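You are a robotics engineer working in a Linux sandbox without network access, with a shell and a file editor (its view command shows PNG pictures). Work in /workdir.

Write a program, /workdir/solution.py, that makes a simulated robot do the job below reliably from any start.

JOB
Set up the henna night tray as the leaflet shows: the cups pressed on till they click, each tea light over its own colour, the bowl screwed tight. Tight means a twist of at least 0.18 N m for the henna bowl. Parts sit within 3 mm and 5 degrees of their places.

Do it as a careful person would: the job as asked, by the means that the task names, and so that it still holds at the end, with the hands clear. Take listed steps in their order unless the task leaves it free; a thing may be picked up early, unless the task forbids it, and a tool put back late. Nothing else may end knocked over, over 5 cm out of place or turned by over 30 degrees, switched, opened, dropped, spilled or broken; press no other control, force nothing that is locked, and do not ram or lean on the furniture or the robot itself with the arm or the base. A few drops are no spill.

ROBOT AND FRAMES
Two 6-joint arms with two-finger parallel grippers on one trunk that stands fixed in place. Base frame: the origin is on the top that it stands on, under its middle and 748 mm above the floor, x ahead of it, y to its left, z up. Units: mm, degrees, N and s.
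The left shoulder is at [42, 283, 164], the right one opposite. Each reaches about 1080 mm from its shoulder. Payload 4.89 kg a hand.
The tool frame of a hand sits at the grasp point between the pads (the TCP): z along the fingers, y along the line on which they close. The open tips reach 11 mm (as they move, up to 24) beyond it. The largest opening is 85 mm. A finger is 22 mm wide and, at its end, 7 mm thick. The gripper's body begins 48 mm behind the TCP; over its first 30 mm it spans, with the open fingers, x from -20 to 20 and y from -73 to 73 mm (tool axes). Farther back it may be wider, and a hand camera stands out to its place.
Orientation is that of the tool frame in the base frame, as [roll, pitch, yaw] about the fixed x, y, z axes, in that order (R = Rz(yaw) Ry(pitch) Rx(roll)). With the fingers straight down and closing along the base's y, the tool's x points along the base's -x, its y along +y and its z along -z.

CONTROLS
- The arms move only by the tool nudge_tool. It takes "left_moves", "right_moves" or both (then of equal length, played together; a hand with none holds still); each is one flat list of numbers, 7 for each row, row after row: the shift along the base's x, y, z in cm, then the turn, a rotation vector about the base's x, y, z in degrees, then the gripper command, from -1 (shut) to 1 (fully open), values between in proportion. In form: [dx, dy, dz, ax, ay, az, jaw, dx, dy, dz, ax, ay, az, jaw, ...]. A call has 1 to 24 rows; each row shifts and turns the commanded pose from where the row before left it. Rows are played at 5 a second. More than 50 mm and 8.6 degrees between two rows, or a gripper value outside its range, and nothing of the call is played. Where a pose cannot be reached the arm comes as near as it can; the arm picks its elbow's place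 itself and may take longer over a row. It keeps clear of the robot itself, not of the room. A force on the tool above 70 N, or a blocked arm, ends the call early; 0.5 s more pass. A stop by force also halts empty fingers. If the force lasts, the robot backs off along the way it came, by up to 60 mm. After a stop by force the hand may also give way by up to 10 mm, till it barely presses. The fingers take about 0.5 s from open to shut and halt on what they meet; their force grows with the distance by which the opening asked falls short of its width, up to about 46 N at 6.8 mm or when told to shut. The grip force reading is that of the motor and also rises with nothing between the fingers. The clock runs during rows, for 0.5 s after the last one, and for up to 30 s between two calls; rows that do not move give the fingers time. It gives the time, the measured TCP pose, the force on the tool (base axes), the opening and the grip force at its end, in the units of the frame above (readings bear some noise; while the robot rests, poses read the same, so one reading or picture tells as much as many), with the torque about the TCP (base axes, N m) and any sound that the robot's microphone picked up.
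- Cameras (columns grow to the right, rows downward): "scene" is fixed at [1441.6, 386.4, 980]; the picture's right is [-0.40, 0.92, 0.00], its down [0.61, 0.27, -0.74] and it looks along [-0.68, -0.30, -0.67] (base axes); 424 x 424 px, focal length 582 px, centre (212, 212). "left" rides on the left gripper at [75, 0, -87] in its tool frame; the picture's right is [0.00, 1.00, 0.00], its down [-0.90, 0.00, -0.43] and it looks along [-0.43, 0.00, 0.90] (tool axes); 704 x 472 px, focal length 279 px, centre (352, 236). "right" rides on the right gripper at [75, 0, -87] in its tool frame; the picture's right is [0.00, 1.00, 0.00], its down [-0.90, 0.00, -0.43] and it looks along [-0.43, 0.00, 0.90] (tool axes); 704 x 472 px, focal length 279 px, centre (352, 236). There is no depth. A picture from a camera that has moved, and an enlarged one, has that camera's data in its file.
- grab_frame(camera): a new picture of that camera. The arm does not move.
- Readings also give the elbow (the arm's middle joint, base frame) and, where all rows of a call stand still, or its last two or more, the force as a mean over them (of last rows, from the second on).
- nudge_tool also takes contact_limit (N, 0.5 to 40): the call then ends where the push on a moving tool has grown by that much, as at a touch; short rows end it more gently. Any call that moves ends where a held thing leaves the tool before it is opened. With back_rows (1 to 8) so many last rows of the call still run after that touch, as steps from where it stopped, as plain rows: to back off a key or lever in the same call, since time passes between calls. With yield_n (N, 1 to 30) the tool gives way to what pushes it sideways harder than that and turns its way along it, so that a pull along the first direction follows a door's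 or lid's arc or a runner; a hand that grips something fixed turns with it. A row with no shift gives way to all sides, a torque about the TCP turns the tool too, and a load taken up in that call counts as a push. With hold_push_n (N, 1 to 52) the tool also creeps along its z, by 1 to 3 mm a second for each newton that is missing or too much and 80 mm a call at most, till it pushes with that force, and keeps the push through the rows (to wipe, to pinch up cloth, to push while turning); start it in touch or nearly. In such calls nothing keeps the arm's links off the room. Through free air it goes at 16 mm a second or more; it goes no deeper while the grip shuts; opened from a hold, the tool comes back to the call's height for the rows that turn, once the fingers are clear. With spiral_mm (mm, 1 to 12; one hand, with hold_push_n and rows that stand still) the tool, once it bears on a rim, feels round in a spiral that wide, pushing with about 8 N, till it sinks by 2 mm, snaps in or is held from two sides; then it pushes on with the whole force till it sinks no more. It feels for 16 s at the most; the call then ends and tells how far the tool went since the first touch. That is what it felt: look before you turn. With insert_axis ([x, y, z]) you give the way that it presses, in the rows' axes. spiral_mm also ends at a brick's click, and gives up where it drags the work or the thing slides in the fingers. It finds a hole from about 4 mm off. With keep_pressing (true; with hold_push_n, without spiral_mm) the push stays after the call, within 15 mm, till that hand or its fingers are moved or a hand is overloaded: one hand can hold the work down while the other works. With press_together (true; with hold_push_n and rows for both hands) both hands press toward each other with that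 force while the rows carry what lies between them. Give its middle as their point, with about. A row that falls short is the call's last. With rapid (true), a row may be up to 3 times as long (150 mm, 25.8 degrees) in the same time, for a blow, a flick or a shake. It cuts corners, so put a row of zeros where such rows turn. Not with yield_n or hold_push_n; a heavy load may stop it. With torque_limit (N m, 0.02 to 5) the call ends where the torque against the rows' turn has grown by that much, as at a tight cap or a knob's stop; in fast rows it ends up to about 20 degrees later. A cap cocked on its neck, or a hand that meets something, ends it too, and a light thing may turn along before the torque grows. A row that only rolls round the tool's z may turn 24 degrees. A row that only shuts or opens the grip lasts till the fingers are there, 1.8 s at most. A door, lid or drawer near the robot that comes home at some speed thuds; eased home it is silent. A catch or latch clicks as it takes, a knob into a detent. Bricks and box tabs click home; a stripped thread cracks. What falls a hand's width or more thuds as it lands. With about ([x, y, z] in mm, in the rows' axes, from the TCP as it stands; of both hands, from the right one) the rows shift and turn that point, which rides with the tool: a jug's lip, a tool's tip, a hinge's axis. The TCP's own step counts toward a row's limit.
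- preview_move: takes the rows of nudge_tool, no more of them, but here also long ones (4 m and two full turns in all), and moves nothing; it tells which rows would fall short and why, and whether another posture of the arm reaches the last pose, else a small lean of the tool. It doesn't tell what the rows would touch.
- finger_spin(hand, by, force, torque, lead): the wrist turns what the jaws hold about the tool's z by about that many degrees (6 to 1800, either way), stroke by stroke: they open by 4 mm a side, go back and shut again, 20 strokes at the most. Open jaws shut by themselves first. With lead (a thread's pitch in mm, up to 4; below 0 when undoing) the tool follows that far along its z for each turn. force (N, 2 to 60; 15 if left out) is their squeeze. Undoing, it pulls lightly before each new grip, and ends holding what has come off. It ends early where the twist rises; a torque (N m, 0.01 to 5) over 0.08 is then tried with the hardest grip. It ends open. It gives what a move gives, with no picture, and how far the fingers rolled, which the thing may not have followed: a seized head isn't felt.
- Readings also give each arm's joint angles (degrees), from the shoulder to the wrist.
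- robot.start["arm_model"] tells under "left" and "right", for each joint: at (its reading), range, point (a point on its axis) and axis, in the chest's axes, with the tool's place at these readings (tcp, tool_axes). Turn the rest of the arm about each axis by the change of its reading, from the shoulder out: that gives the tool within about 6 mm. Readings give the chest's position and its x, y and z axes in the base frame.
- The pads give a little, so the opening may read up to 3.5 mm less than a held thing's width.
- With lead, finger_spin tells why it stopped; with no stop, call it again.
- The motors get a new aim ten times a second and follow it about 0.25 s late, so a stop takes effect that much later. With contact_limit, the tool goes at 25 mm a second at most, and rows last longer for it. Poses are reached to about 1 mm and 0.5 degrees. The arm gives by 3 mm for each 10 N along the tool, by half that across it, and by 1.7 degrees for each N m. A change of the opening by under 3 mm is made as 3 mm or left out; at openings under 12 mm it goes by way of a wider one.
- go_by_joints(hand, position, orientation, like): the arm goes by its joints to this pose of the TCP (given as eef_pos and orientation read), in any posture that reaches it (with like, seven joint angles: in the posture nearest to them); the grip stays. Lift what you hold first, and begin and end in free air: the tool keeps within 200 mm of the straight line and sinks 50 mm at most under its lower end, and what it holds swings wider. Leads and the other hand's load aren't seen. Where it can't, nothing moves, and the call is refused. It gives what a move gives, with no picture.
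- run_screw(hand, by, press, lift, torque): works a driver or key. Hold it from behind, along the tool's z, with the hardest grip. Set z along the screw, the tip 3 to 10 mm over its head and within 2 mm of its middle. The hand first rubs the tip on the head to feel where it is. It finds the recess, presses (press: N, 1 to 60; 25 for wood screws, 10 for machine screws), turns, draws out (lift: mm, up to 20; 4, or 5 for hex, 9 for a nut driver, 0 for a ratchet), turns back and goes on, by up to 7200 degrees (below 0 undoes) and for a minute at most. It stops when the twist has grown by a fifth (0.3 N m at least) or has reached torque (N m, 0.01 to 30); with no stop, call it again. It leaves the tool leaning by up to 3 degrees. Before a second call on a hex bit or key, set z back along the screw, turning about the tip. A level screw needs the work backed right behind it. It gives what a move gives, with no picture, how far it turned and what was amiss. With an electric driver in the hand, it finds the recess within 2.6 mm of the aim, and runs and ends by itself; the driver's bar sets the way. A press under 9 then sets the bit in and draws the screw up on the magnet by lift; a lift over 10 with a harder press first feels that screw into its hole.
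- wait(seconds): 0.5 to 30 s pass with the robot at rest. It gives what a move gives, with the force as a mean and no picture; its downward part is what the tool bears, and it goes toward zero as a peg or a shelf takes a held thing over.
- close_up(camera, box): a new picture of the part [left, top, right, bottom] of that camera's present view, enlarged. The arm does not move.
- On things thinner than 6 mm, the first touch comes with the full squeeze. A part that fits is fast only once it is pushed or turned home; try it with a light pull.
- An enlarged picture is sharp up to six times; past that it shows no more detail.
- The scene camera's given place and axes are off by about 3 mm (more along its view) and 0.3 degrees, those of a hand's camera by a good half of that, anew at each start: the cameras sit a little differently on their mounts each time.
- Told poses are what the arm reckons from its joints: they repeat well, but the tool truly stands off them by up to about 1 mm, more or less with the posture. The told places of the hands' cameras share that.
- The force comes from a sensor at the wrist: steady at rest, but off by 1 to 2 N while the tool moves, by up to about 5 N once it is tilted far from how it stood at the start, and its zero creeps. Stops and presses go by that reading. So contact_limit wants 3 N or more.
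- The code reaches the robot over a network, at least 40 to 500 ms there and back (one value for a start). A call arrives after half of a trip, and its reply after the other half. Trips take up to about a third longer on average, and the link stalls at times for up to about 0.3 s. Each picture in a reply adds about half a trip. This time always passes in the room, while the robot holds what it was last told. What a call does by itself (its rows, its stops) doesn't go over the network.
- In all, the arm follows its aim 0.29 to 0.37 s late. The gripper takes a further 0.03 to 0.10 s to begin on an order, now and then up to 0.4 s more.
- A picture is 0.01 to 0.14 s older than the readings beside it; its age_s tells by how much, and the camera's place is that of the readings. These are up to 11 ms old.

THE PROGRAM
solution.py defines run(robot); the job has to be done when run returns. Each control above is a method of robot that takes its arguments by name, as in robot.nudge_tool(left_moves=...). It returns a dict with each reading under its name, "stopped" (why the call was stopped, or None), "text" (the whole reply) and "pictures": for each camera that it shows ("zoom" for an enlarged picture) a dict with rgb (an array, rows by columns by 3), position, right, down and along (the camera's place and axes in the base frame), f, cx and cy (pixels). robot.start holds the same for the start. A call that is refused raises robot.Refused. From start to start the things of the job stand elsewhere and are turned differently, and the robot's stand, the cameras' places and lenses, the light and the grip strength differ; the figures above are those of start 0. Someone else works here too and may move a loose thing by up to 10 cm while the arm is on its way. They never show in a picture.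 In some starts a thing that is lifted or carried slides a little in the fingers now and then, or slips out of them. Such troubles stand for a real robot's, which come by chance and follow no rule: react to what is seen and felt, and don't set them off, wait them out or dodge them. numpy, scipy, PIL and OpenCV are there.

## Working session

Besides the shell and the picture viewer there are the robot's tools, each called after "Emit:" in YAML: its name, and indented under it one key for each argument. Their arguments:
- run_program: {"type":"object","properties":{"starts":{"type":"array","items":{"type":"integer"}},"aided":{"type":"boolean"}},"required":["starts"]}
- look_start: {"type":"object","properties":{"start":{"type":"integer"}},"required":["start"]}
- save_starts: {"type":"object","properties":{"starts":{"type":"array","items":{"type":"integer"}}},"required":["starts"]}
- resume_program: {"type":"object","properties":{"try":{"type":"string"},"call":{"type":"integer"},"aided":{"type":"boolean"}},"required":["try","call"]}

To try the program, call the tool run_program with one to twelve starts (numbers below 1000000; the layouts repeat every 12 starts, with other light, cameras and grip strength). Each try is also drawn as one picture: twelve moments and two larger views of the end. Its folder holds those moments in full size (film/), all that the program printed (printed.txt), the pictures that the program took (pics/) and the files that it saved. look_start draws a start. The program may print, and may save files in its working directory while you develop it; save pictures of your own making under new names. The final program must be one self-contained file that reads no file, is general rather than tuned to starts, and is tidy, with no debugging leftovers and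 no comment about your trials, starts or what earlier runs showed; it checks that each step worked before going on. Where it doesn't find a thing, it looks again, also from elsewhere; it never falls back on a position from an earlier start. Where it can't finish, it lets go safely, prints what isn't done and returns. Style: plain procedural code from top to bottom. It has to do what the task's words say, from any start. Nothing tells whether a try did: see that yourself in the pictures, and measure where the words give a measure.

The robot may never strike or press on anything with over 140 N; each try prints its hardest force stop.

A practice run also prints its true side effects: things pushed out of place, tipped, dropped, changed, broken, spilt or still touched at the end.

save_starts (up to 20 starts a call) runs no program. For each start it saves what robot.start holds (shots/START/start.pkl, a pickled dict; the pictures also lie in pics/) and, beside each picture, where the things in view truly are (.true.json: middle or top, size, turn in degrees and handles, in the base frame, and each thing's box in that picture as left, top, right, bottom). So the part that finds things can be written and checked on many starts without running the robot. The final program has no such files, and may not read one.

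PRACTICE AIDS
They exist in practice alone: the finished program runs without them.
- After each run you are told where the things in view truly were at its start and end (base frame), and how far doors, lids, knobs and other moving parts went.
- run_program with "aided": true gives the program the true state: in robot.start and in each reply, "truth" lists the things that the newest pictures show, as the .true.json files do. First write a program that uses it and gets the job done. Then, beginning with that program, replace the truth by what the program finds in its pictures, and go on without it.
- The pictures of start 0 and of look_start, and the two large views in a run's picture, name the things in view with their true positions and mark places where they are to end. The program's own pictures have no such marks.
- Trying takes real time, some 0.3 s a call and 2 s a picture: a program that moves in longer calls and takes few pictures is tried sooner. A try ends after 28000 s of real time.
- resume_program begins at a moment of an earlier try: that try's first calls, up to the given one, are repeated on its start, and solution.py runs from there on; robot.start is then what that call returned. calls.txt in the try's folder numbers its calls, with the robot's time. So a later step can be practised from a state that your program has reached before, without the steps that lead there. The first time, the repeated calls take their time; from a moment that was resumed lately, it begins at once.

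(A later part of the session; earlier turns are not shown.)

Emit:
run_program:
  starts: [84,85,88,90,91,93,94,95,99,50,29,56]
  aided: true

```text
start 84: the program ran to its end; ended at 1044 s after 381 calls; force stops 0; side effects: none; picture: runs/033_start84/film.png
truly, at the start (base frame, mm): henna tray middle [359.0, 49.0, 41.0], turned 48.0 degrees; turned pillar middle [639.0, 292.0, 33.0], turned 47.0 degrees; cone carrier middle [612.0, 160.0, 11.0], turned 77.0 degrees; domed lid middle [350.0, -216.0, 21.0], turned -151.0 degrees; bridal henna cone middle [475.0, 232.0, 62.0], turned 47.0 degrees; tea light middle [209.0, -171.0, 10.0], turned 137.0 degrees; bridal henna cone middle [509.0, 269.0, 62.0], turned 47.0 degrees; tea light middle [226.0, -322.0, 10.0], turned 89.0 degrees; bridal henna cone middle [543.0, 306.0, 62.0], turned 47.0 degrees; tea light middle [307.0, -274.0, 10.0], turned 46.0 degrees; bridal henna cone middle [576.0, 342.0, 62.0], turned 47.0 degrees; tea light middle [298.0, -151.0, 10.0], turned -13.0 degrees; henna bowl middle [783.0, 204.0, 22.0], turned -87.0 degrees; candle cup middle [55.0, -197.0, 14.0], turned 24.0 degrees; candle cup middle [131.0, -129.0, 14.0], turned -46.0 degrees; candle cup middle [168.0, -52.0, 14.0], turned -82.0 degrees
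truly, at the end (base frame, mm): henna tray middle [356.0, 47.0, 41.0], turned 55.0 degrees; turned pillar middle [357.0, 47.0, 30.0], turned 63.0 degrees; cone carrier middle [356.0, 47.0, 70.0], turned 55.0 degrees; domed lid middle [357.0, 46.0, 132.0], turned 154.0 degrees; bridal henna cone middle [386.0, 90.0, 59.0], turned -108.0 degrees; tea light middle [338.0, 143.0, 23.0], turned -92.0 degrees; bridal henna cone middle [315.0, 77.0, 59.0], turned 102.0 degrees; tea light middle [453.0, 64.0, 23.0], turned 39.0 degrees; bridal henna cone middle [325.0, 3.0, 59.0], turned 117.0 degrees; tea light middle [374.0, -51.0, 23.0], turned 155.0 degrees; bridal henna cone middle [400.0, 17.0, 59.0], turned -9.0 degrees; tea light middle [259.0, 28.0, 23.0], turned -63.0 degrees; henna bowl middle [356.0, 47.0, 99.0], turned -88.0 degrees; candle cup middle [452.0, 64.0, 11.0], turned -27.0 degrees; candle cup middle [260.0, 29.0, 11.0], turned -81.0 degrees; candle cup middle [338.0, 143.0, 11.0], turned 3.0 degrees

start 85: the program ran to its end; ended at 949 s after 357 calls; force stops 0; side effects: none; picture: runs/033_start85/film.png
truly, at the start (base frame, mm): henna tray middle [463.0, 58.0, 44.0], turned 89.0 degrees; turned pillar middle [493.0, 428.0, 36.0], turned 88.0 degrees; cone carrier middle [558.0, 310.0, 14.0], turned 118.0 degrees; domed lid middle [586.0, -155.0, 24.0], turned 89.0 degrees; bridal henna cone middle [407.0, 277.0, 65.0], turned 88.0 degrees; tea light middle [458.0, -232.0, 13.0], turned 89.0 degrees; bridal henna cone middle [409.0, 327.0, 65.0], turned 88.0 degrees; tea light middle [547.0, -346.0, 13.0], turned -152.0 degrees; bridal henna cone middle [411.0, 377.0, 65.0], turned 88.0 degrees; tea light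 middle [602.0, -237.0, 13.0], turned 154.0 degrees; bridal henna cone middle [413.0, 427.0, 65.0], turned 88.0 degrees; tea light middle [514.0, -175.0, 13.0], turned 174.0 degrees; henna bowl middle [603.0, 496.0, 19.0], turned 175.0 degrees; candle cup middle [379.0, -333.0, 17.0], turned -1.0 degrees; candle cup middle [365.0, -221.0, 17.0], turned 107.0 degrees; candle cup middle [283.0, -160.0, 9.0], turned 65.0 degrees
truly, at the end (base frame, mm): henna tray middle [448.0, 56.0, 44.0], turned 97.0 degrees; turned pillar middle [448.0, 56.0, 33.0], turned -104.0 degrees; cone carrier middle [447.0, 56.0, 73.0], turned 97.0 degrees; domed lid middle [487.0, 30.0, 21.0], turned 119.0 degrees; bridal henna cone middle [407.0, 277.0, 65.0], turned 88.0 degrees; tea light middle [526.0, -4.0, 26.0], turned 140.0 degrees; bridal henna cone middle [409.0, 327.0, 65.0], turned 88.0 degrees; tea light middle [388.0, -21.0, 26.0], turned -175.0 degrees; bridal henna cone middle [411.0, 377.0, 65.0], turned 88.0 degrees; tea light middle [371.0, 117.0, 26.0], turned 131.0 degrees; bridal henna cone middle [413.0, 427.0, 65.0], turned 88.0 degrees; tea light middle [509.0, 133.0, 26.0], turned -89.0 degrees; henna bowl middle [448.0, 56.0, 102.0], turned 88.0 degrees; candle cup middle [387.0, -21.0, 14.0], turned 21.0 degrees; candle cup middle [525.0, -4.0, 14.0], turned -141.0 degrees; candle cup middle [508.0, 134.0, 14.0], turned 12.0 degrees

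start 88: the program ran to its end; ended at 1308 s after 524 calls; force stops 0; side effects: none; picture: runs/033_start88/film.png
truly, at the start (base frame, mm): henna tray middle [358.0, 28.0, 40.0], turned 47.0 degrees; turned pillar middle [612.0, 297.0, 32.0], turned 47.0 degrees; cone carrier middle [586.0, 165.0, 10.0], turned 77.0 degrees; domed lid middle [308.0, -208.0, 20.0], turned 49.0 degrees; bridal henna cone middle [448.0, 237.0, 61.0], turned 47.0 degrees; tea light middle [161.0, -183.0, 9.0], turned 49.0 degrees; bridal henna cone middle [482.0, 274.0, 61.0], turned 47.0 degrees; bridal henna cone middle [516.0, 311.0, 61.0], turned 47.0 degrees; tea light middle [238.0, -250.0, 9.0], turned 49.0 degrees; bridal henna cone middle [550.0, 348.0, 61.0], turned 47.0 degrees; tea light middle [212.0, -125.0, 9.0], turned 49.0 degrees; henna bowl middle [763.0, 250.0, 16.0], turned -178.0 degrees; candle cup middle [30.0, -179.0, 13.0], turned -166.0 degrees; candle cup middle [115.0, -140.0, 13.0], turned 66.0 degrees; candle cup middle [137.0, -45.0, 13.0], turned 63.0 degrees; candle cup middle [85.0, -262.0, 13.0], turned -101.0 degrees
truly, at the end (base frame, mm): henna tray middle [357.0, 27.0, 40.0], turned 45.0 degrees; turned pillar middle [357.0, 27.0, 29.0], turned 3.0 degrees; cone carrier middle [357.0, 27.0, 69.0], turned 45.0 degrees; domed lid middle [357.0, 27.0, 131.0], turned 175.0 degrees; bridal henna cone middle [395.0, 64.0, 58.0], turned -42.0 degrees; tea light middle [356.0, 124.0, 23.0], turned 170.0 degrees; bridal henna cone middle [321.0, 63.0, 58.0], turned 107.0 degrees; tea light middle [455.0, 28.0, 23.0], turned -84.0 degrees; bridal henna cone middle [319.0, -10.0, 58.0], turned 48.0 degrees; tea light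 middle [357.0, -71.0, 23.0], turned 154.0 degrees; bridal henna cone middle [392.0, -9.0, 58.0], turned 77.0 degrees; tea light middle [258.0, 27.0, 23.0], turned -10.0 degrees; henna bowl middle [357.0, 27.0, 98.0], turned -149.0 degrees; candle cup middle [455.0, 27.0, 11.0], turned -165.0 degrees; candle cup middle [259.0, 26.0, 11.0], turned 21.0 degrees; candle cup middle [356.0, 125.0, 11.0], turned 43.0 degrees

start 90: the program ran to its end; ended at 2101 s after 563 calls; force stops 0; side effects: ht bowl on the floor; picture: runs/033_start90/film.png
truly, at the start (base frame, mm): henna tray middle [502.0, 59.0, 45.0], turned 97.0 degrees; turned pillar middle [468.0, 419.0, 37.0], turned 94.0 degrees; cone carrier middle [608.0, 304.0, 15.0], turned 178.0 degrees; domed lid middle [638.0, -137.0, 25.0], turned -145.0 degrees; bridal henna cone middle [399.0, 259.0, 66.0], turned 94.0 degrees; tea light middle [531.0, -235.0, 14.0], turned -20.0 degrees; bridal henna cone middle [395.0, 309.0, 66.0], turned 94.0 degrees; tea light middle [464.0, -237.0, 14.0], turned -59.0 degrees; bridal henna cone middle [392.0, 359.0, 66.0], turned 94.0 degrees; tea light middle [606.0, -234.0, 14.0], turned 94.0 degrees; bridal henna cone middle [389.0, 408.0, 66.0], turned 94.0 degrees; tea light middle [520.0, -168.0, 14.0], turned -49.0 degrees; henna bowl middle [311.0, 420.0, 21.0], turned 35.0 degrees; candle cup middle [431.0, -323.0, 18.0], turned 4.0 degrees; candle cup middle [392.0, -251.0, 18.0], turned -180.0 degrees; candle cup middle [366.0, -174.0, 15.0], turned -25.0 degrees
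truly, at the end (base frame, mm): henna tray middle [505.0, 61.0, 45.0], turned 96.0 degrees; turned pillar middle [504.0, 61.0, 34.0], turned 50.0 degrees; cone carrier middle [506.0, 60.0, 74.0], turned 6.0 degrees; domed lid middle [638.0, -137.0, 25.0], turned -145.0 degrees; bridal henna cone middle [399.0, 258.0, 66.0], turned 94.0 degrees; tea light middle [429.0, 123.0, 27.0], turned 93.0 degrees; bridal henna cone middle [396.0, 308.0, 66.0], turned 111.0 degrees; tea light middle [443.0, -15.0, 27.0], turned -114.0 degrees; bridal henna cone middle [390.0, 359.0, 66.0], turned 95.0 degrees; tea light middle [581.0, -1.0, 27.0], turned -155.0 degrees; bridal henna cone middle [389.0, 408.0, 66.0], turned 94.0 degrees; tea light middle [567.0, 138.0, 27.0], turned -132.0 degrees; candle cup middle [429.0, 122.0, 15.0], turned 55.0 degrees; candle cup middle [567.0, 137.0, 15.0], turned -69.0 degrees; candle cup middle [581.0, -1.0, 15.0], turned 34.0 degrees; candle cup middle [443.0, -15.0, 15.0], turned -118.0 degrees

start 91: the program ran to its end; ended at 1075 s after 368 calls; force stops 0; side effects: none; picture: runs/033_start91/film.png
truly, at the start (base frame, mm): henna tray middle [341.0, 43.0, 38.0], turned 48.0 degrees; turned pillar middle [603.0, 307.0, 30.0], turned 48.0 degrees; cone carrier middle [631.0, 148.0, 8.0], turned 159.0 degrees; domed lid middle [302.0, -182.0, 18.0], turned -114.0 degrees; bridal henna cone middle [440.0, 244.0, 59.0], turned 48.0 degrees; tea light middle [173.0, -229.0, 7.0], turned 150.0 degrees; bridal henna cone middle [474.0, 281.0, 59.0], turned 48.0 degrees; tea light middle [186.0, -362.0, 7.0], turned -58.0 degrees; bridal henna cone middle [507.0, 319.0, 59.0], turned 48.0 degrees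; tea light middle [264.0, -257.0, 7.0], turned -160.0 degrees; bridal henna cone middle [540.0, 356.0, 59.0], turned 48.0 degrees; tea light middle [229.0, -146.0, 7.0], turned 23.0 degrees; henna bowl middle [697.0, 266.0, 19.0], turned 55.0 degrees; candle cup middle [49.0, -189.0, 11.0], turned -42.0 degrees; candle cup middle [68.0, -103.0, 11.0], turned 128.0 degrees; candle cup middle [124.0, -20.0, 8.0], turned -149.0 degrees
truly, at the end (base frame, mm): henna tray middle [340.0, 41.0, 38.0], turned 47.0 degrees; turned pillar middle [340.0, 40.0, 27.0], turned -106.0 degrees; cone carrier middle [340.0, 41.0, 67.0], turned 137.0 degrees; domed lid middle [343.0, -9.0, 25.0], turned -102.0 degrees; bridal henna cone middle [440.0, 244.0, 59.0], turned 48.0 degrees; tea light middle [337.0, 138.0, 21.0], turned -79.0 degrees; bridal henna cone middle [474.0, 281.0, 59.0], turned 48.0 degrees; tea light middle [438.0, 45.0, 21.0], turned -10.0 degrees; bridal henna cone middle [507.0, 319.0, 59.0], turned 48.0 degrees; tea light middle [344.0, -58.0, 21.0], turned -56.0 degrees; bridal henna cone middle [540.0, 356.0, 59.0], turned 48.0 degrees; tea light middle [242.0, 38.0, 21.0], turned -35.0 degrees; henna bowl middle [340.0, 41.0, 96.0], turned 53.0 degrees; candle cup middle [343.0, -57.0, 9.0], turned 79.0 degrees; candle cup middle [242.0, 37.0, 9.0], turned 53.0 degrees; candle cup middle [337.0, 139.0, 9.0], turned -164.0 degrees

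start 93: the program ran to its end; ended at 961 s after 432 calls; force stops 0; side effects: none; picture: runs/033_start93/film.png
truly, at the start (base frame, mm): henna tray middle [384.0, 23.0, 40.0], turned 44.0 degrees; turned pillar middle [653.0, 253.0, 32.0], turned 67.0 degrees; cone carrier middle [618.0, 122.0, 10.0], turned -29.0 degrees; domed lid middle [292.0, -212.0, 20.0], turned 36.0 degrees; bridal henna cone middle [467.0, 239.0, 61.0], turned 45.0 degrees; tea light middle [176.0, -169.0, 9.0], turned 3.0 degrees; bridal henna cone middle [502.0, 274.0, 61.0], turned 45.0 degrees; tea light middle [121.0, -308.0, 9.0], turned 139.0 degrees; bridal henna cone middle [538.0, 309.0, 61.0], turned 45.0 degrees; tea light middle [209.0, -218.0, 9.0], turned 119.0 degrees; bridal henna cone middle [573.0, 344.0, 61.0], turned 45.0 degrees; tea light middle [280.0, -134.0, 9.0], turned -70.0 degrees; henna bowl middle [747.0, 188.0, 21.0], turned 51.0 degrees; candle cup middle [45.0, -139.0, 13.0], turned -54.0 degrees; candle cup middle [108.0, -93.0, 13.0], turned -54.0 degrees; candle cup middle [165.0, -19.0, 13.0], turned -50.0 degrees
truly, at the end (base frame, mm): henna tray middle [382.0, 24.0, 40.0], turned 44.0 degrees; turned pillar middle [382.0, 24.0, 29.0], turned 35.0 degrees; cone carrier middle [382.0, 25.0, 69.0], turned -46.0 degrees; domed lid middle [382.0, 24.0, 131.0], turned 65.0 degrees; bridal henna cone middle [420.0, 61.0, 58.0], turned -137.0 degrees; tea light middle [384.0, 123.0, 22.0], turned 108.0 degrees; bridal henna cone middle [346.0, 62.0, 58.0], turned 104.0 degrees; tea light middle [480.0, 22.0, 22.0], turned 166.0 degrees; bridal henna cone middle [345.0, -10.0, 58.0], turned 59.0 degrees; tea light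 middle [381.0, -73.0, 22.0], turned -137.0 degrees; bridal henna cone middle [419.0, -14.0, 58.0], turned 74.0 degrees; tea light middle [284.0, 26.0, 22.0], turned -131.0 degrees; henna bowl middle [382.0, 24.0, 98.0], turned -100.0 degrees; candle cup middle [480.0, 23.0, 10.0], turned -114.0 degrees; candle cup middle [284.0, 26.0, 10.0], turned -130.0 degrees; candle cup middle [384.0, 122.0, 10.0], turned 94.0 degrees

start 94: the program ran to its end; ended at 1181 s after 479 calls; force stops 0; side effects: none; picture: runs/033_start94/film.png
truly, at the start (base frame, mm): henna tray middle [531.0, -22.0, 45.0], turned 86.0 degrees; turned pillar middle [544.0, 341.0, 37.0], turned 86.0 degrees; cone carrier middle [605.0, 221.0, 15.0], turned 116.0 degrees; domed lid middle [604.0, -216.0, 25.0], turned 78.0 degrees; bridal henna cone middle [452.0, 192.0, 66.0], turned 86.0 degrees; tea light middle [504.0, -306.0, 14.0], turned -128.0 degrees; bridal henna cone middle [456.0, 242.0, 66.0], turned 86.0 degrees; tea light middle [597.0, -413.0, 14.0], turned 26.0 degrees; bridal henna cone middle [460.0, 292.0, 66.0], turned 86.0 degrees; tea light middle [627.0, -333.0, 14.0], turned -57.0 degrees; bridal henna cone middle [464.0, 342.0, 66.0], turned 86.0 degrees; tea light middle [522.0, -224.0, 14.0], turned 29.0 degrees; henna bowl middle [714.0, 388.0, 21.0], turned -43.0 degrees; candle cup middle [402.0, -388.0, 18.0], turned -4.0 degrees; candle cup middle [408.0, -311.0, 18.0], turned -4.0 degrees; candle cup middle [354.0, -233.0, 14.0], turned -163.0 degrees
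truly, at the end (base frame, mm): henna tray middle [530.0, -21.0, 45.0], turned 86.0 degrees; turned pillar middle [531.0, -22.0, 34.0], turned 168.0 degrees; cone carrier middle [531.0, -22.0, 74.0], turned 86.0 degrees; domed lid middle [530.0, -21.0, 136.0], turned -172.0 degrees; bridal henna cone middle [534.0, 31.0, 63.0], turned 67.0 degrees; tea light middle [466.0, 53.0, 27.0], turned -11.0 degrees; bridal henna cone middle [480.0, -18.0, 63.0], turned 156.0 degrees; tea light middle [604.0, 43.0, 27.0], turned -20.0 degrees; bridal henna cone middle [528.0, -74.0, 63.0], turned 97.0 degrees; tea light middle [595.0, -96.0, 27.0], turned 59.0 degrees; bridal henna cone middle [611.0, -25.0, 10.0], turned 161.0 degrees; tea light middle [456.0, -85.0, 27.0], turned -35.0 degrees; henna bowl middle [530.0, -21.0, 103.0], turned -117.0 degrees; candle cup middle [604.0, 43.0, 15.0], turned -55.0 degrees; candle cup middle [456.0, -85.0, 15.0], turned -17.0 degrees; candle cup middle [466.0, 53.0, 15.0], turned -126.0 degrees

start 95: the program ran to its end; ended at 1243 s after 479 calls; force stops 0; side effects: none; picture: runs/033_start95/film.png
truly, at the start (base frame, mm): henna tray middle [351.0, -62.0, 41.0], turned 134.0 degrees; turned pillar middle [74.0, 191.0, 34.0], turned 138.0 degrees; cone carrier middle [206.0, 167.0, 12.0], turned 168.0 degrees; domed lid middle [589.0, -89.0, 22.0], turned -129.0 degrees; bridal henna cone middle [136.0, 28.0, 63.0], turned 138.0 degrees; tea light middle [575.0, -254.0, 11.0], turned -14.0 degrees; bridal henna cone middle [99.0, 62.0, 63.0], turned 138.0 degrees; tea light middle [735.0, -223.0, 11.0], turned 46.0 degrees; bridal henna cone middle [61.0, 95.0, 63.0], turned 138.0 degrees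; tea light middle [637.0, -155.0, 11.0], turned -112.0 degrees; bridal henna cone middle [24.0, 128.0, 63.0], turned 138.0 degrees; tea light middle [491.0, -185.0, 11.0], turned -40.0 degrees; henna bowl middle [160.0, 281.0, 23.0], turned 48.0 degrees; candle cup middle [575.0, -390.0, 15.0], turned 25.0 degrees; candle cup middle [500.0, -320.0, 15.0], turned 123.0 degrees; candle cup middle [408.0, -294.0, 12.0], turned 7.0 degrees
truly, at the end (base frame, mm): henna tray middle [349.0, -63.0, 41.0], turned 132.0 degrees; turned pillar middle [349.0, -62.0, 30.0], turned 94.0 degrees; cone carrier middle [349.0, -63.0, 70.0], turned 132.0 degrees; domed lid middle [350.0, -63.0, 132.0], turned -117.0 degrees; bridal henna cone middle [385.0, -101.0, 60.0], turned 150.0 degrees; tea light middle [447.0, -69.0, 24.0], turned 0.0 degrees; bridal henna cone middle [324.0, -1.0, 7.0], turned 18.0 degrees; tea light middle [344.0, -161.0, 24.0], turned 102.0 degrees; bridal henna cone middle [388.0, -27.0, 60.0], turned 45.0 degrees; tea light middle [252.0, -58.0, 24.0], turned -175.0 degrees; bridal henna cone middle [315.0, -24.0, 60.0], turned 56.0 degrees; tea light middle [354.0, 35.0, 24.0], turned -118.0 degrees; henna bowl middle [349.0, -63.0, 99.0], turned -18.0 degrees; candle cup middle [344.0, -161.0, 12.0], turned 13.0 degrees; candle cup middle [355.0, 35.0, 12.0], turned 60.0 degrees; candle cup middle [447.0, -68.0, 12.0], turned 153.0 degrees

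start 99: the program ran to its end; ended at 623 s after 295 calls; force stops 0; side effects: none; picture: runs/033_start99/film.png
truly, at the start (base frame, mm): henna tray middle [484.0, 24.0, 38.0], turned 90.0 degrees; turned pillar middle [479.0, 399.0, 30.0], turned 88.0 degrees; cone carrier middle [545.0, 281.0, 8.0], turned 118.0 degrees; domed lid middle [583.0, -172.0, 18.0], turned -76.0 degrees; bridal henna cone middle [394.0, 247.0, 59.0], turned 88.0 degrees; tea light middle [535.0, -251.0, 7.0], turned -89.0 degrees; bridal henna cone middle [396.0, 297.0, 59.0], turned 88.0 degrees; tea light middle [603.0, -357.0, 7.0], turned 46.0 degrees; bridal henna cone middle [397.0, 347.0, 59.0], turned 88.0 degrees; tea light middle [592.0, -280.0, 7.0], turned -33.0 degrees; bridal henna cone middle [399.0, 397.0, 59.0], turned 88.0 degrees; tea light middle [459.0, -182.0, 7.0], turned 88.0 degrees; henna bowl middle [604.0, 389.0, 19.0], turned -2.0 degrees; candle cup middle [376.0, -335.0, 11.0], turned -2.0 degrees; candle cup middle [364.0, -259.0, 11.0], turned -120.0 degrees; candle cup middle [341.0, -183.0, 11.0], turned 84.0 degrees
truly, at the end (base frame, mm): henna tray middle [484.0, 24.0, 38.0], turned 90.0 degrees; turned pillar middle [484.0, 24.0, 27.0], turned 37.0 degrees; cone carrier middle [484.0, 24.0, 67.0], turned 90.0 degrees; domed lid middle [583.0, -172.0, 18.0], turned -76.0 degrees; bridal henna cone middle [394.0, 247.0, 59.0], turned 88.0 degrees; tea light middle [553.0, -45.0, 20.0], turned 16.0 degrees; bridal henna cone middle [396.0, 297.0, 59.0], turned 88.0 degrees; tea light middle [414.0, -45.0, 20.0], turned 0.0 degrees; bridal henna cone middle [397.0, 347.0, 59.0], turned 88.0 degrees; tea light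 middle [415.0, 93.0, 20.0], turned 12.0 degrees; bridal henna cone middle [399.0, 397.0, 59.0], turned 88.0 degrees; tea light middle [554.0, 93.0, 20.0], turned 45.0 degrees; henna bowl middle [508.0, 68.0, 19.0], turned -3.0 degrees; candle cup middle [415.0, 94.0, 8.0], turned 118.0 degrees; candle cup middle [554.0, 93.0, 8.0], turned -135.0 degrees; candle cup middle [553.0, -45.0, 8.0], turned -171.0 degrees

start 50: the program ran to its end; ended at 1494 s after 507 calls; force stops 0; side effects: none; picture: runs/033_start50/film.png
truly, at the start (base frame, mm): henna tray middle [362.0, -28.0, 39.0], turned 139.0 degrees; turned pillar middle [103.0, 259.0, 31.0], turned -47.0 degrees; cone carrier middle [222.0, 206.0, 9.0], turned 170.0 degrees; domed lid middle [571.0, -87.0, 19.0], turned -96.0 degrees; bridal henna cone middle [157.0, 66.0, 60.0], turned 140.0 degrees; tea light middle [589.0, -202.0, 8.0], turned 140.0 degrees; bridal henna cone middle [118.0, 98.0, 60.0], turned 140.0 degrees; tea light middle [744.0, -190.0, 8.0], turned 38.0 degrees; bridal henna cone middle [80.0, 130.0, 60.0], turned 140.0 degrees; tea light middle [673.0, -72.0, 8.0], turned -33.0 degrees; bridal henna cone middle [42.0, 162.0, 60.0], turned 140.0 degrees; tea light middle [529.0, -153.0, 8.0], turned 140.0 degrees; henna bowl middle [173.0, 319.0, 20.0], turned 50.0 degrees; candle cup middle [617.0, -351.0, 12.0], turned 127.0 degrees; candle cup middle [539.0, -262.0, 12.0], turned 50.0 degrees; candle cup middle [479.0, -213.0, 12.0], turned 50.0 degrees
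truly, at the end (base frame, mm): henna tray middle [361.0, -30.0, 39.0], turned 139.0 degrees; turned pillar middle [361.0, -29.0, 28.0], turned -82.0 degrees; cone carrier middle [361.0, -30.0, 68.0], turned 138.0 degrees; domed lid middle [362.0, -29.0, 130.0], turned -47.0 degrees; bridal henna cone middle [298.0, 14.0, 4.0], turned -175.0 degrees; tea light middle [264.0, -36.0, 21.0], turned -96.0 degrees; bridal henna cone middle [402.0, -64.0, 57.0], turned -66.0 degrees; tea light middle [366.0, -127.0, 21.0], turned 87.0 degrees; bridal henna cone middle [397.0, 9.0, 57.0], turned -5.0 degrees; tea light middle [459.0, -24.0, 21.0], turned 61.0 degrees; bridal henna cone middle [323.0, 4.0, 57.0], turned 97.0 degrees; tea light middle [354.0, 68.0, 21.0], turned 68.0 degrees; henna bowl middle [361.0, -30.0, 97.0], turned 1.0 degrees; candle cup middle [367.0, -127.0, 9.0], turned 74.0 degrees; candle cup middle [355.0, 68.0, 9.0], turned 144.0 degrees; candle cup middle [459.0, -23.0, 9.0], turned 12.0 degrees

start 29: the program ran to its end; ended at 489 s after 224 calls; force stops 0; side effects: none; picture: runs/033_start29/film.png
truly, at the start (base frame, mm): henna tray middle [368.0, 48.0, 37.0], turned 39.0 degrees; turned pillar middle [677.0, 248.0, 29.0], turned 37.0 degrees; cone carrier middle [629.0, 122.0, 7.0], turned 67.0 degrees; domed lid middle [302.0, -186.0, 17.0], turned 138.0 degrees; bridal henna cone middle [506.0, 217.0, 58.0], turned 37.0 degrees; tea light middle [152.0, -136.0, 6.0], turned 67.0 degrees; bridal henna cone middle [545.0, 248.0, 58.0], turned 37.0 degrees; tea light middle [188.0, -301.0, 6.0], turned -90.0 degrees; bridal henna cone middle [585.0, 278.0, 58.0], turned 37.0 degrees; tea light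 middle [227.0, -226.0, 6.0], turned 35.0 degrees; bridal henna cone middle [625.0, 308.0, 58.0], turned 37.0 degrees; tea light middle [240.0, -140.0, 6.0], turned -78.0 degrees; henna bowl middle [749.0, 146.0, 18.0], turned -53.0 degrees; candle cup middle [52.0, -146.0, 10.0], turned 53.0 degrees; candle cup middle [99.0, -93.0, 10.0], turned -51.0 degrees; candle cup middle [193.0, -36.0, 10.0], turned -72.0 degrees
truly, at the end (base frame, mm): henna tray middle [368.0, 48.0, 37.0], turned 39.0 degrees; turned pillar middle [715.0, 264.0, 10.0], turned 132.0 degrees; cone carrier middle [629.0, 122.0, 7.0], turned 67.0 degrees; domed lid middle [302.0, -186.0, 17.0], turned 138.0 degrees; bridal henna cone middle [506.0, 217.0, 58.0], turned 37.0 degrees; tea light middle [378.0, 145.0, 20.0], turned -163.0 degrees; bridal henna cone middle [545.0, 248.0, 58.0], turned 37.0 degrees; tea light middle [466.0, 38.0, 20.0], turned -96.0 degrees; bridal henna cone middle [585.0, 278.0, 58.0], turned 37.0 degrees; tea light middle [358.0, -50.0, 20.0], turned 149.0 degrees; bridal henna cone middle [625.0, 308.0, 58.0], turned 37.0 degrees; tea light middle [270.0, 59.0, 20.0], turned -129.0 degrees; henna bowl middle [749.0, 146.0, 18.0], turned -53.0 degrees; candle cup middle [358.0, -49.0, 8.0], turned -177.0 degrees; candle cup middle [271.0, 58.0, 8.0], turned -57.0 degrees; candle cup middle [378.0, 146.0, 8.0], turned -109.0 degrees

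start 56: the program ran to its end; ended at 1187 s after 513 calls; force stops 0; side effects: none; picture: runs/033_start56/film.png
truly, at the start (base frame, mm): henna tray middle [351.0, 1.0, 41.0], turned 44.0 degrees; turned pillar middle [643.0, 247.0, 33.0], turned 40.0 degrees; cone carrier middle [552.0, 121.0, 11.0], turned -142.0 degrees; domed lid middle [242.0, -195.0, 21.0], turned -52.0 degrees; bridal henna cone middle [472.0, 209.0, 62.0], turned 40.0 degrees; tea light middle [130.0, -207.0, 10.0], turned 166.0 degrees; bridal henna cone middle [511.0, 241.0, 62.0], turned 40.0 degrees; tea light middle [167.0, -388.0, 10.0], turned -20.0 degrees; bridal henna cone middle [549.0, 273.0, 62.0], turned 40.0 degrees; tea light middle [186.0, -264.0, 10.0], turned -113.0 degrees; bridal henna cone middle [588.0, 305.0, 62.0], turned 40.0 degrees; tea light middle [202.0, -144.0, 10.0], turned 43.0 degrees; henna bowl middle [734.0, 180.0, 22.0], turned -162.0 degrees; candle cup middle [6.0, -188.0, 14.0], turned -13.0 degrees; candle cup middle [91.0, -141.0, 14.0], turned -47.0 degrees; candle cup middle [148.0, -87.0, 14.0], turned -47.0 degrees
truly, at the end (base frame, mm): henna tray middle [350.0, -1.0, 41.0], turned 44.0 degrees; turned pillar middle [349.0, 0.0, 30.0], turned -151.0 degrees; cone carrier middle [350.0, 0.0, 70.0], turned -136.0 degrees; domed lid middle [350.0, -1.0, 132.0], turned -31.0 degrees; bridal henna cone middle [388.0, 36.0, 59.0], turned -13.0 degrees; tea light middle [352.0, 97.0, 23.0], turned -75.0 degrees; bridal henna cone middle [315.0, 36.0, 59.0], turned 113.0 degrees; tea light middle [448.0, -2.0, 23.0], turned 55.0 degrees; bridal henna cone middle [314.0, -37.0, 59.0], turned 53.0 degrees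; tea light middle [347.0, -98.0, 23.0], turned -10.0 degrees; bridal henna cone middle [386.0, -40.0, 59.0], turned -63.0 degrees; tea light middle [252.0, 2.0, 23.0], turned -18.0 degrees; henna bowl middle [350.0, -1.0, 99.0], turned 153.0 degrees; candle cup middle [448.0, -3.0, 11.0], turned -59.0 degrees; candle cup middle [252.0, 1.0, 11.0], turned -63.0 degrees; candle cup middle [352.0, 97.0, 11.0], turned -112.0 degrees
```

```bash
cd /workdir; ./mk; ./dr 33; grep -l CRASH runs/033*/log.txt
```

```text
2076 solution.py
29 c201/v58 pillar [629, 215, 114] FAIL 66s [744, 276, 6] t82 {"dropped')": 1, 'is no longer where': 1, 'no clear way for t': 7}
85 c321/v89 lid [448, 57, 151] FAIL 92s [487, 31, 2] t0 {"dropped')": 1, 'cannot be taken wh': 8}
90 c377/v134 bowl [437, 314, 165] FAIL 935s  {"dropped')": 1, 'no clear way for t': 1, "step time') Traceb": 1}
91 c351/v92 lid [341, 28, 147] FAIL 88s [343, -22, 9] t39 {"dropped')": 1, 'met something on t': 1, 'cannot be taken wh': 7}
99 c271/v77 bowl [483, 24, 114] FAIL 35s [513, 85, 8] t61 {"dropped')": 1, 'cannot be taken wh': 8}
[(('bowl', False), 2), (('bowl', True), 6), (('carrier', True), 5), (('cone', True), 10), (('cup', True), 8), (('lid', False), 2), (('lid', True), 5), (('light', True), 5), (('pillar', False), 1), (('pillar', True), 5)]
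```

```bash
cd /workdir && ./mk && ./lint; wc -l solution.py; ls; ./ev 33 29 201 | cut -c1-220 | head -60
```

```text
2076 solution.py
2076 solution.py
dev
dr
ev
lg
lint
mk
mont.py
par
pics
plan
py
rs
runs
rv
shots
sm
solution.py
src
start0
tr.py
tt
[201 v58] !! DROP pillar [628,215,114] t0.2/178
[201 v58] !! line_up Setback('dropped') 
[207 v61] = CG (<pillar [744,275,5.8] t81/-157>,left,[26,-0.0,33] t120/180,[699,252,15] t90/-120)  
[209 v62] !! measure Setback('the pillar is no longer where it was') 
[215 v65] = CG (<pillar [743,275,5.5] t81/-157>,left,[44,-0.0,54] t132/180,[683,225,-1.6] t0.0/0)  
[215 v65] !! pick Setback('no clear way for the left hand') 
[217 v65] = CG (<pillar [743,275,5.5] t81/-157>,left,[-44,-0.0,54] t132/0,[683,225,-1.6] t0.0/0)  
[217 v65] !! pick Setback('no clear way for the left hand') 
[218 v65] = CG (<pillar [743,275,5.5] t81/-157>,right,[-44,-0.0,54] t132/0,[683,225,-1.6] t0.0/0)  
[219 v65] !! pick Setback('no clear way for the right hand') 
[220 v65] = CG (<pillar [743,275,5.5] t81/-157>,left,[44,-0.0,54] t132/180,[683,225,-1.6] t0.0/0)  
[220 v65] !! pick Setback('no clear way for the left hand') 
[221 v65] = CG (<pillar [743,275,5.5] t81/-157>,left,[-44,-0.0,54] t132/0,[683,225,-1.6] t0.0/0)  
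[221 v65] !! pick Setback('no clear way for the left hand') 
[222 v65] = CG (<pillar [743,275,5.5] t81/-157>,right,[-44,-0.0,54] t132/0,[683,225,-1.6] t0.0/0)  
[222 v65] !! pick Setback('no clear way for the right hand') 
[223 v65] = CG (<pillar [743,275,5.5] t81/-157>,right,[44,-0.0,54] t132/180,[683,225,-1.6] t0.0/0)  
[223 v65] !! pick Setback('no clear way for the right hand') 
[223 v65] !! STEP FAILED (8,'pillar',None)
```

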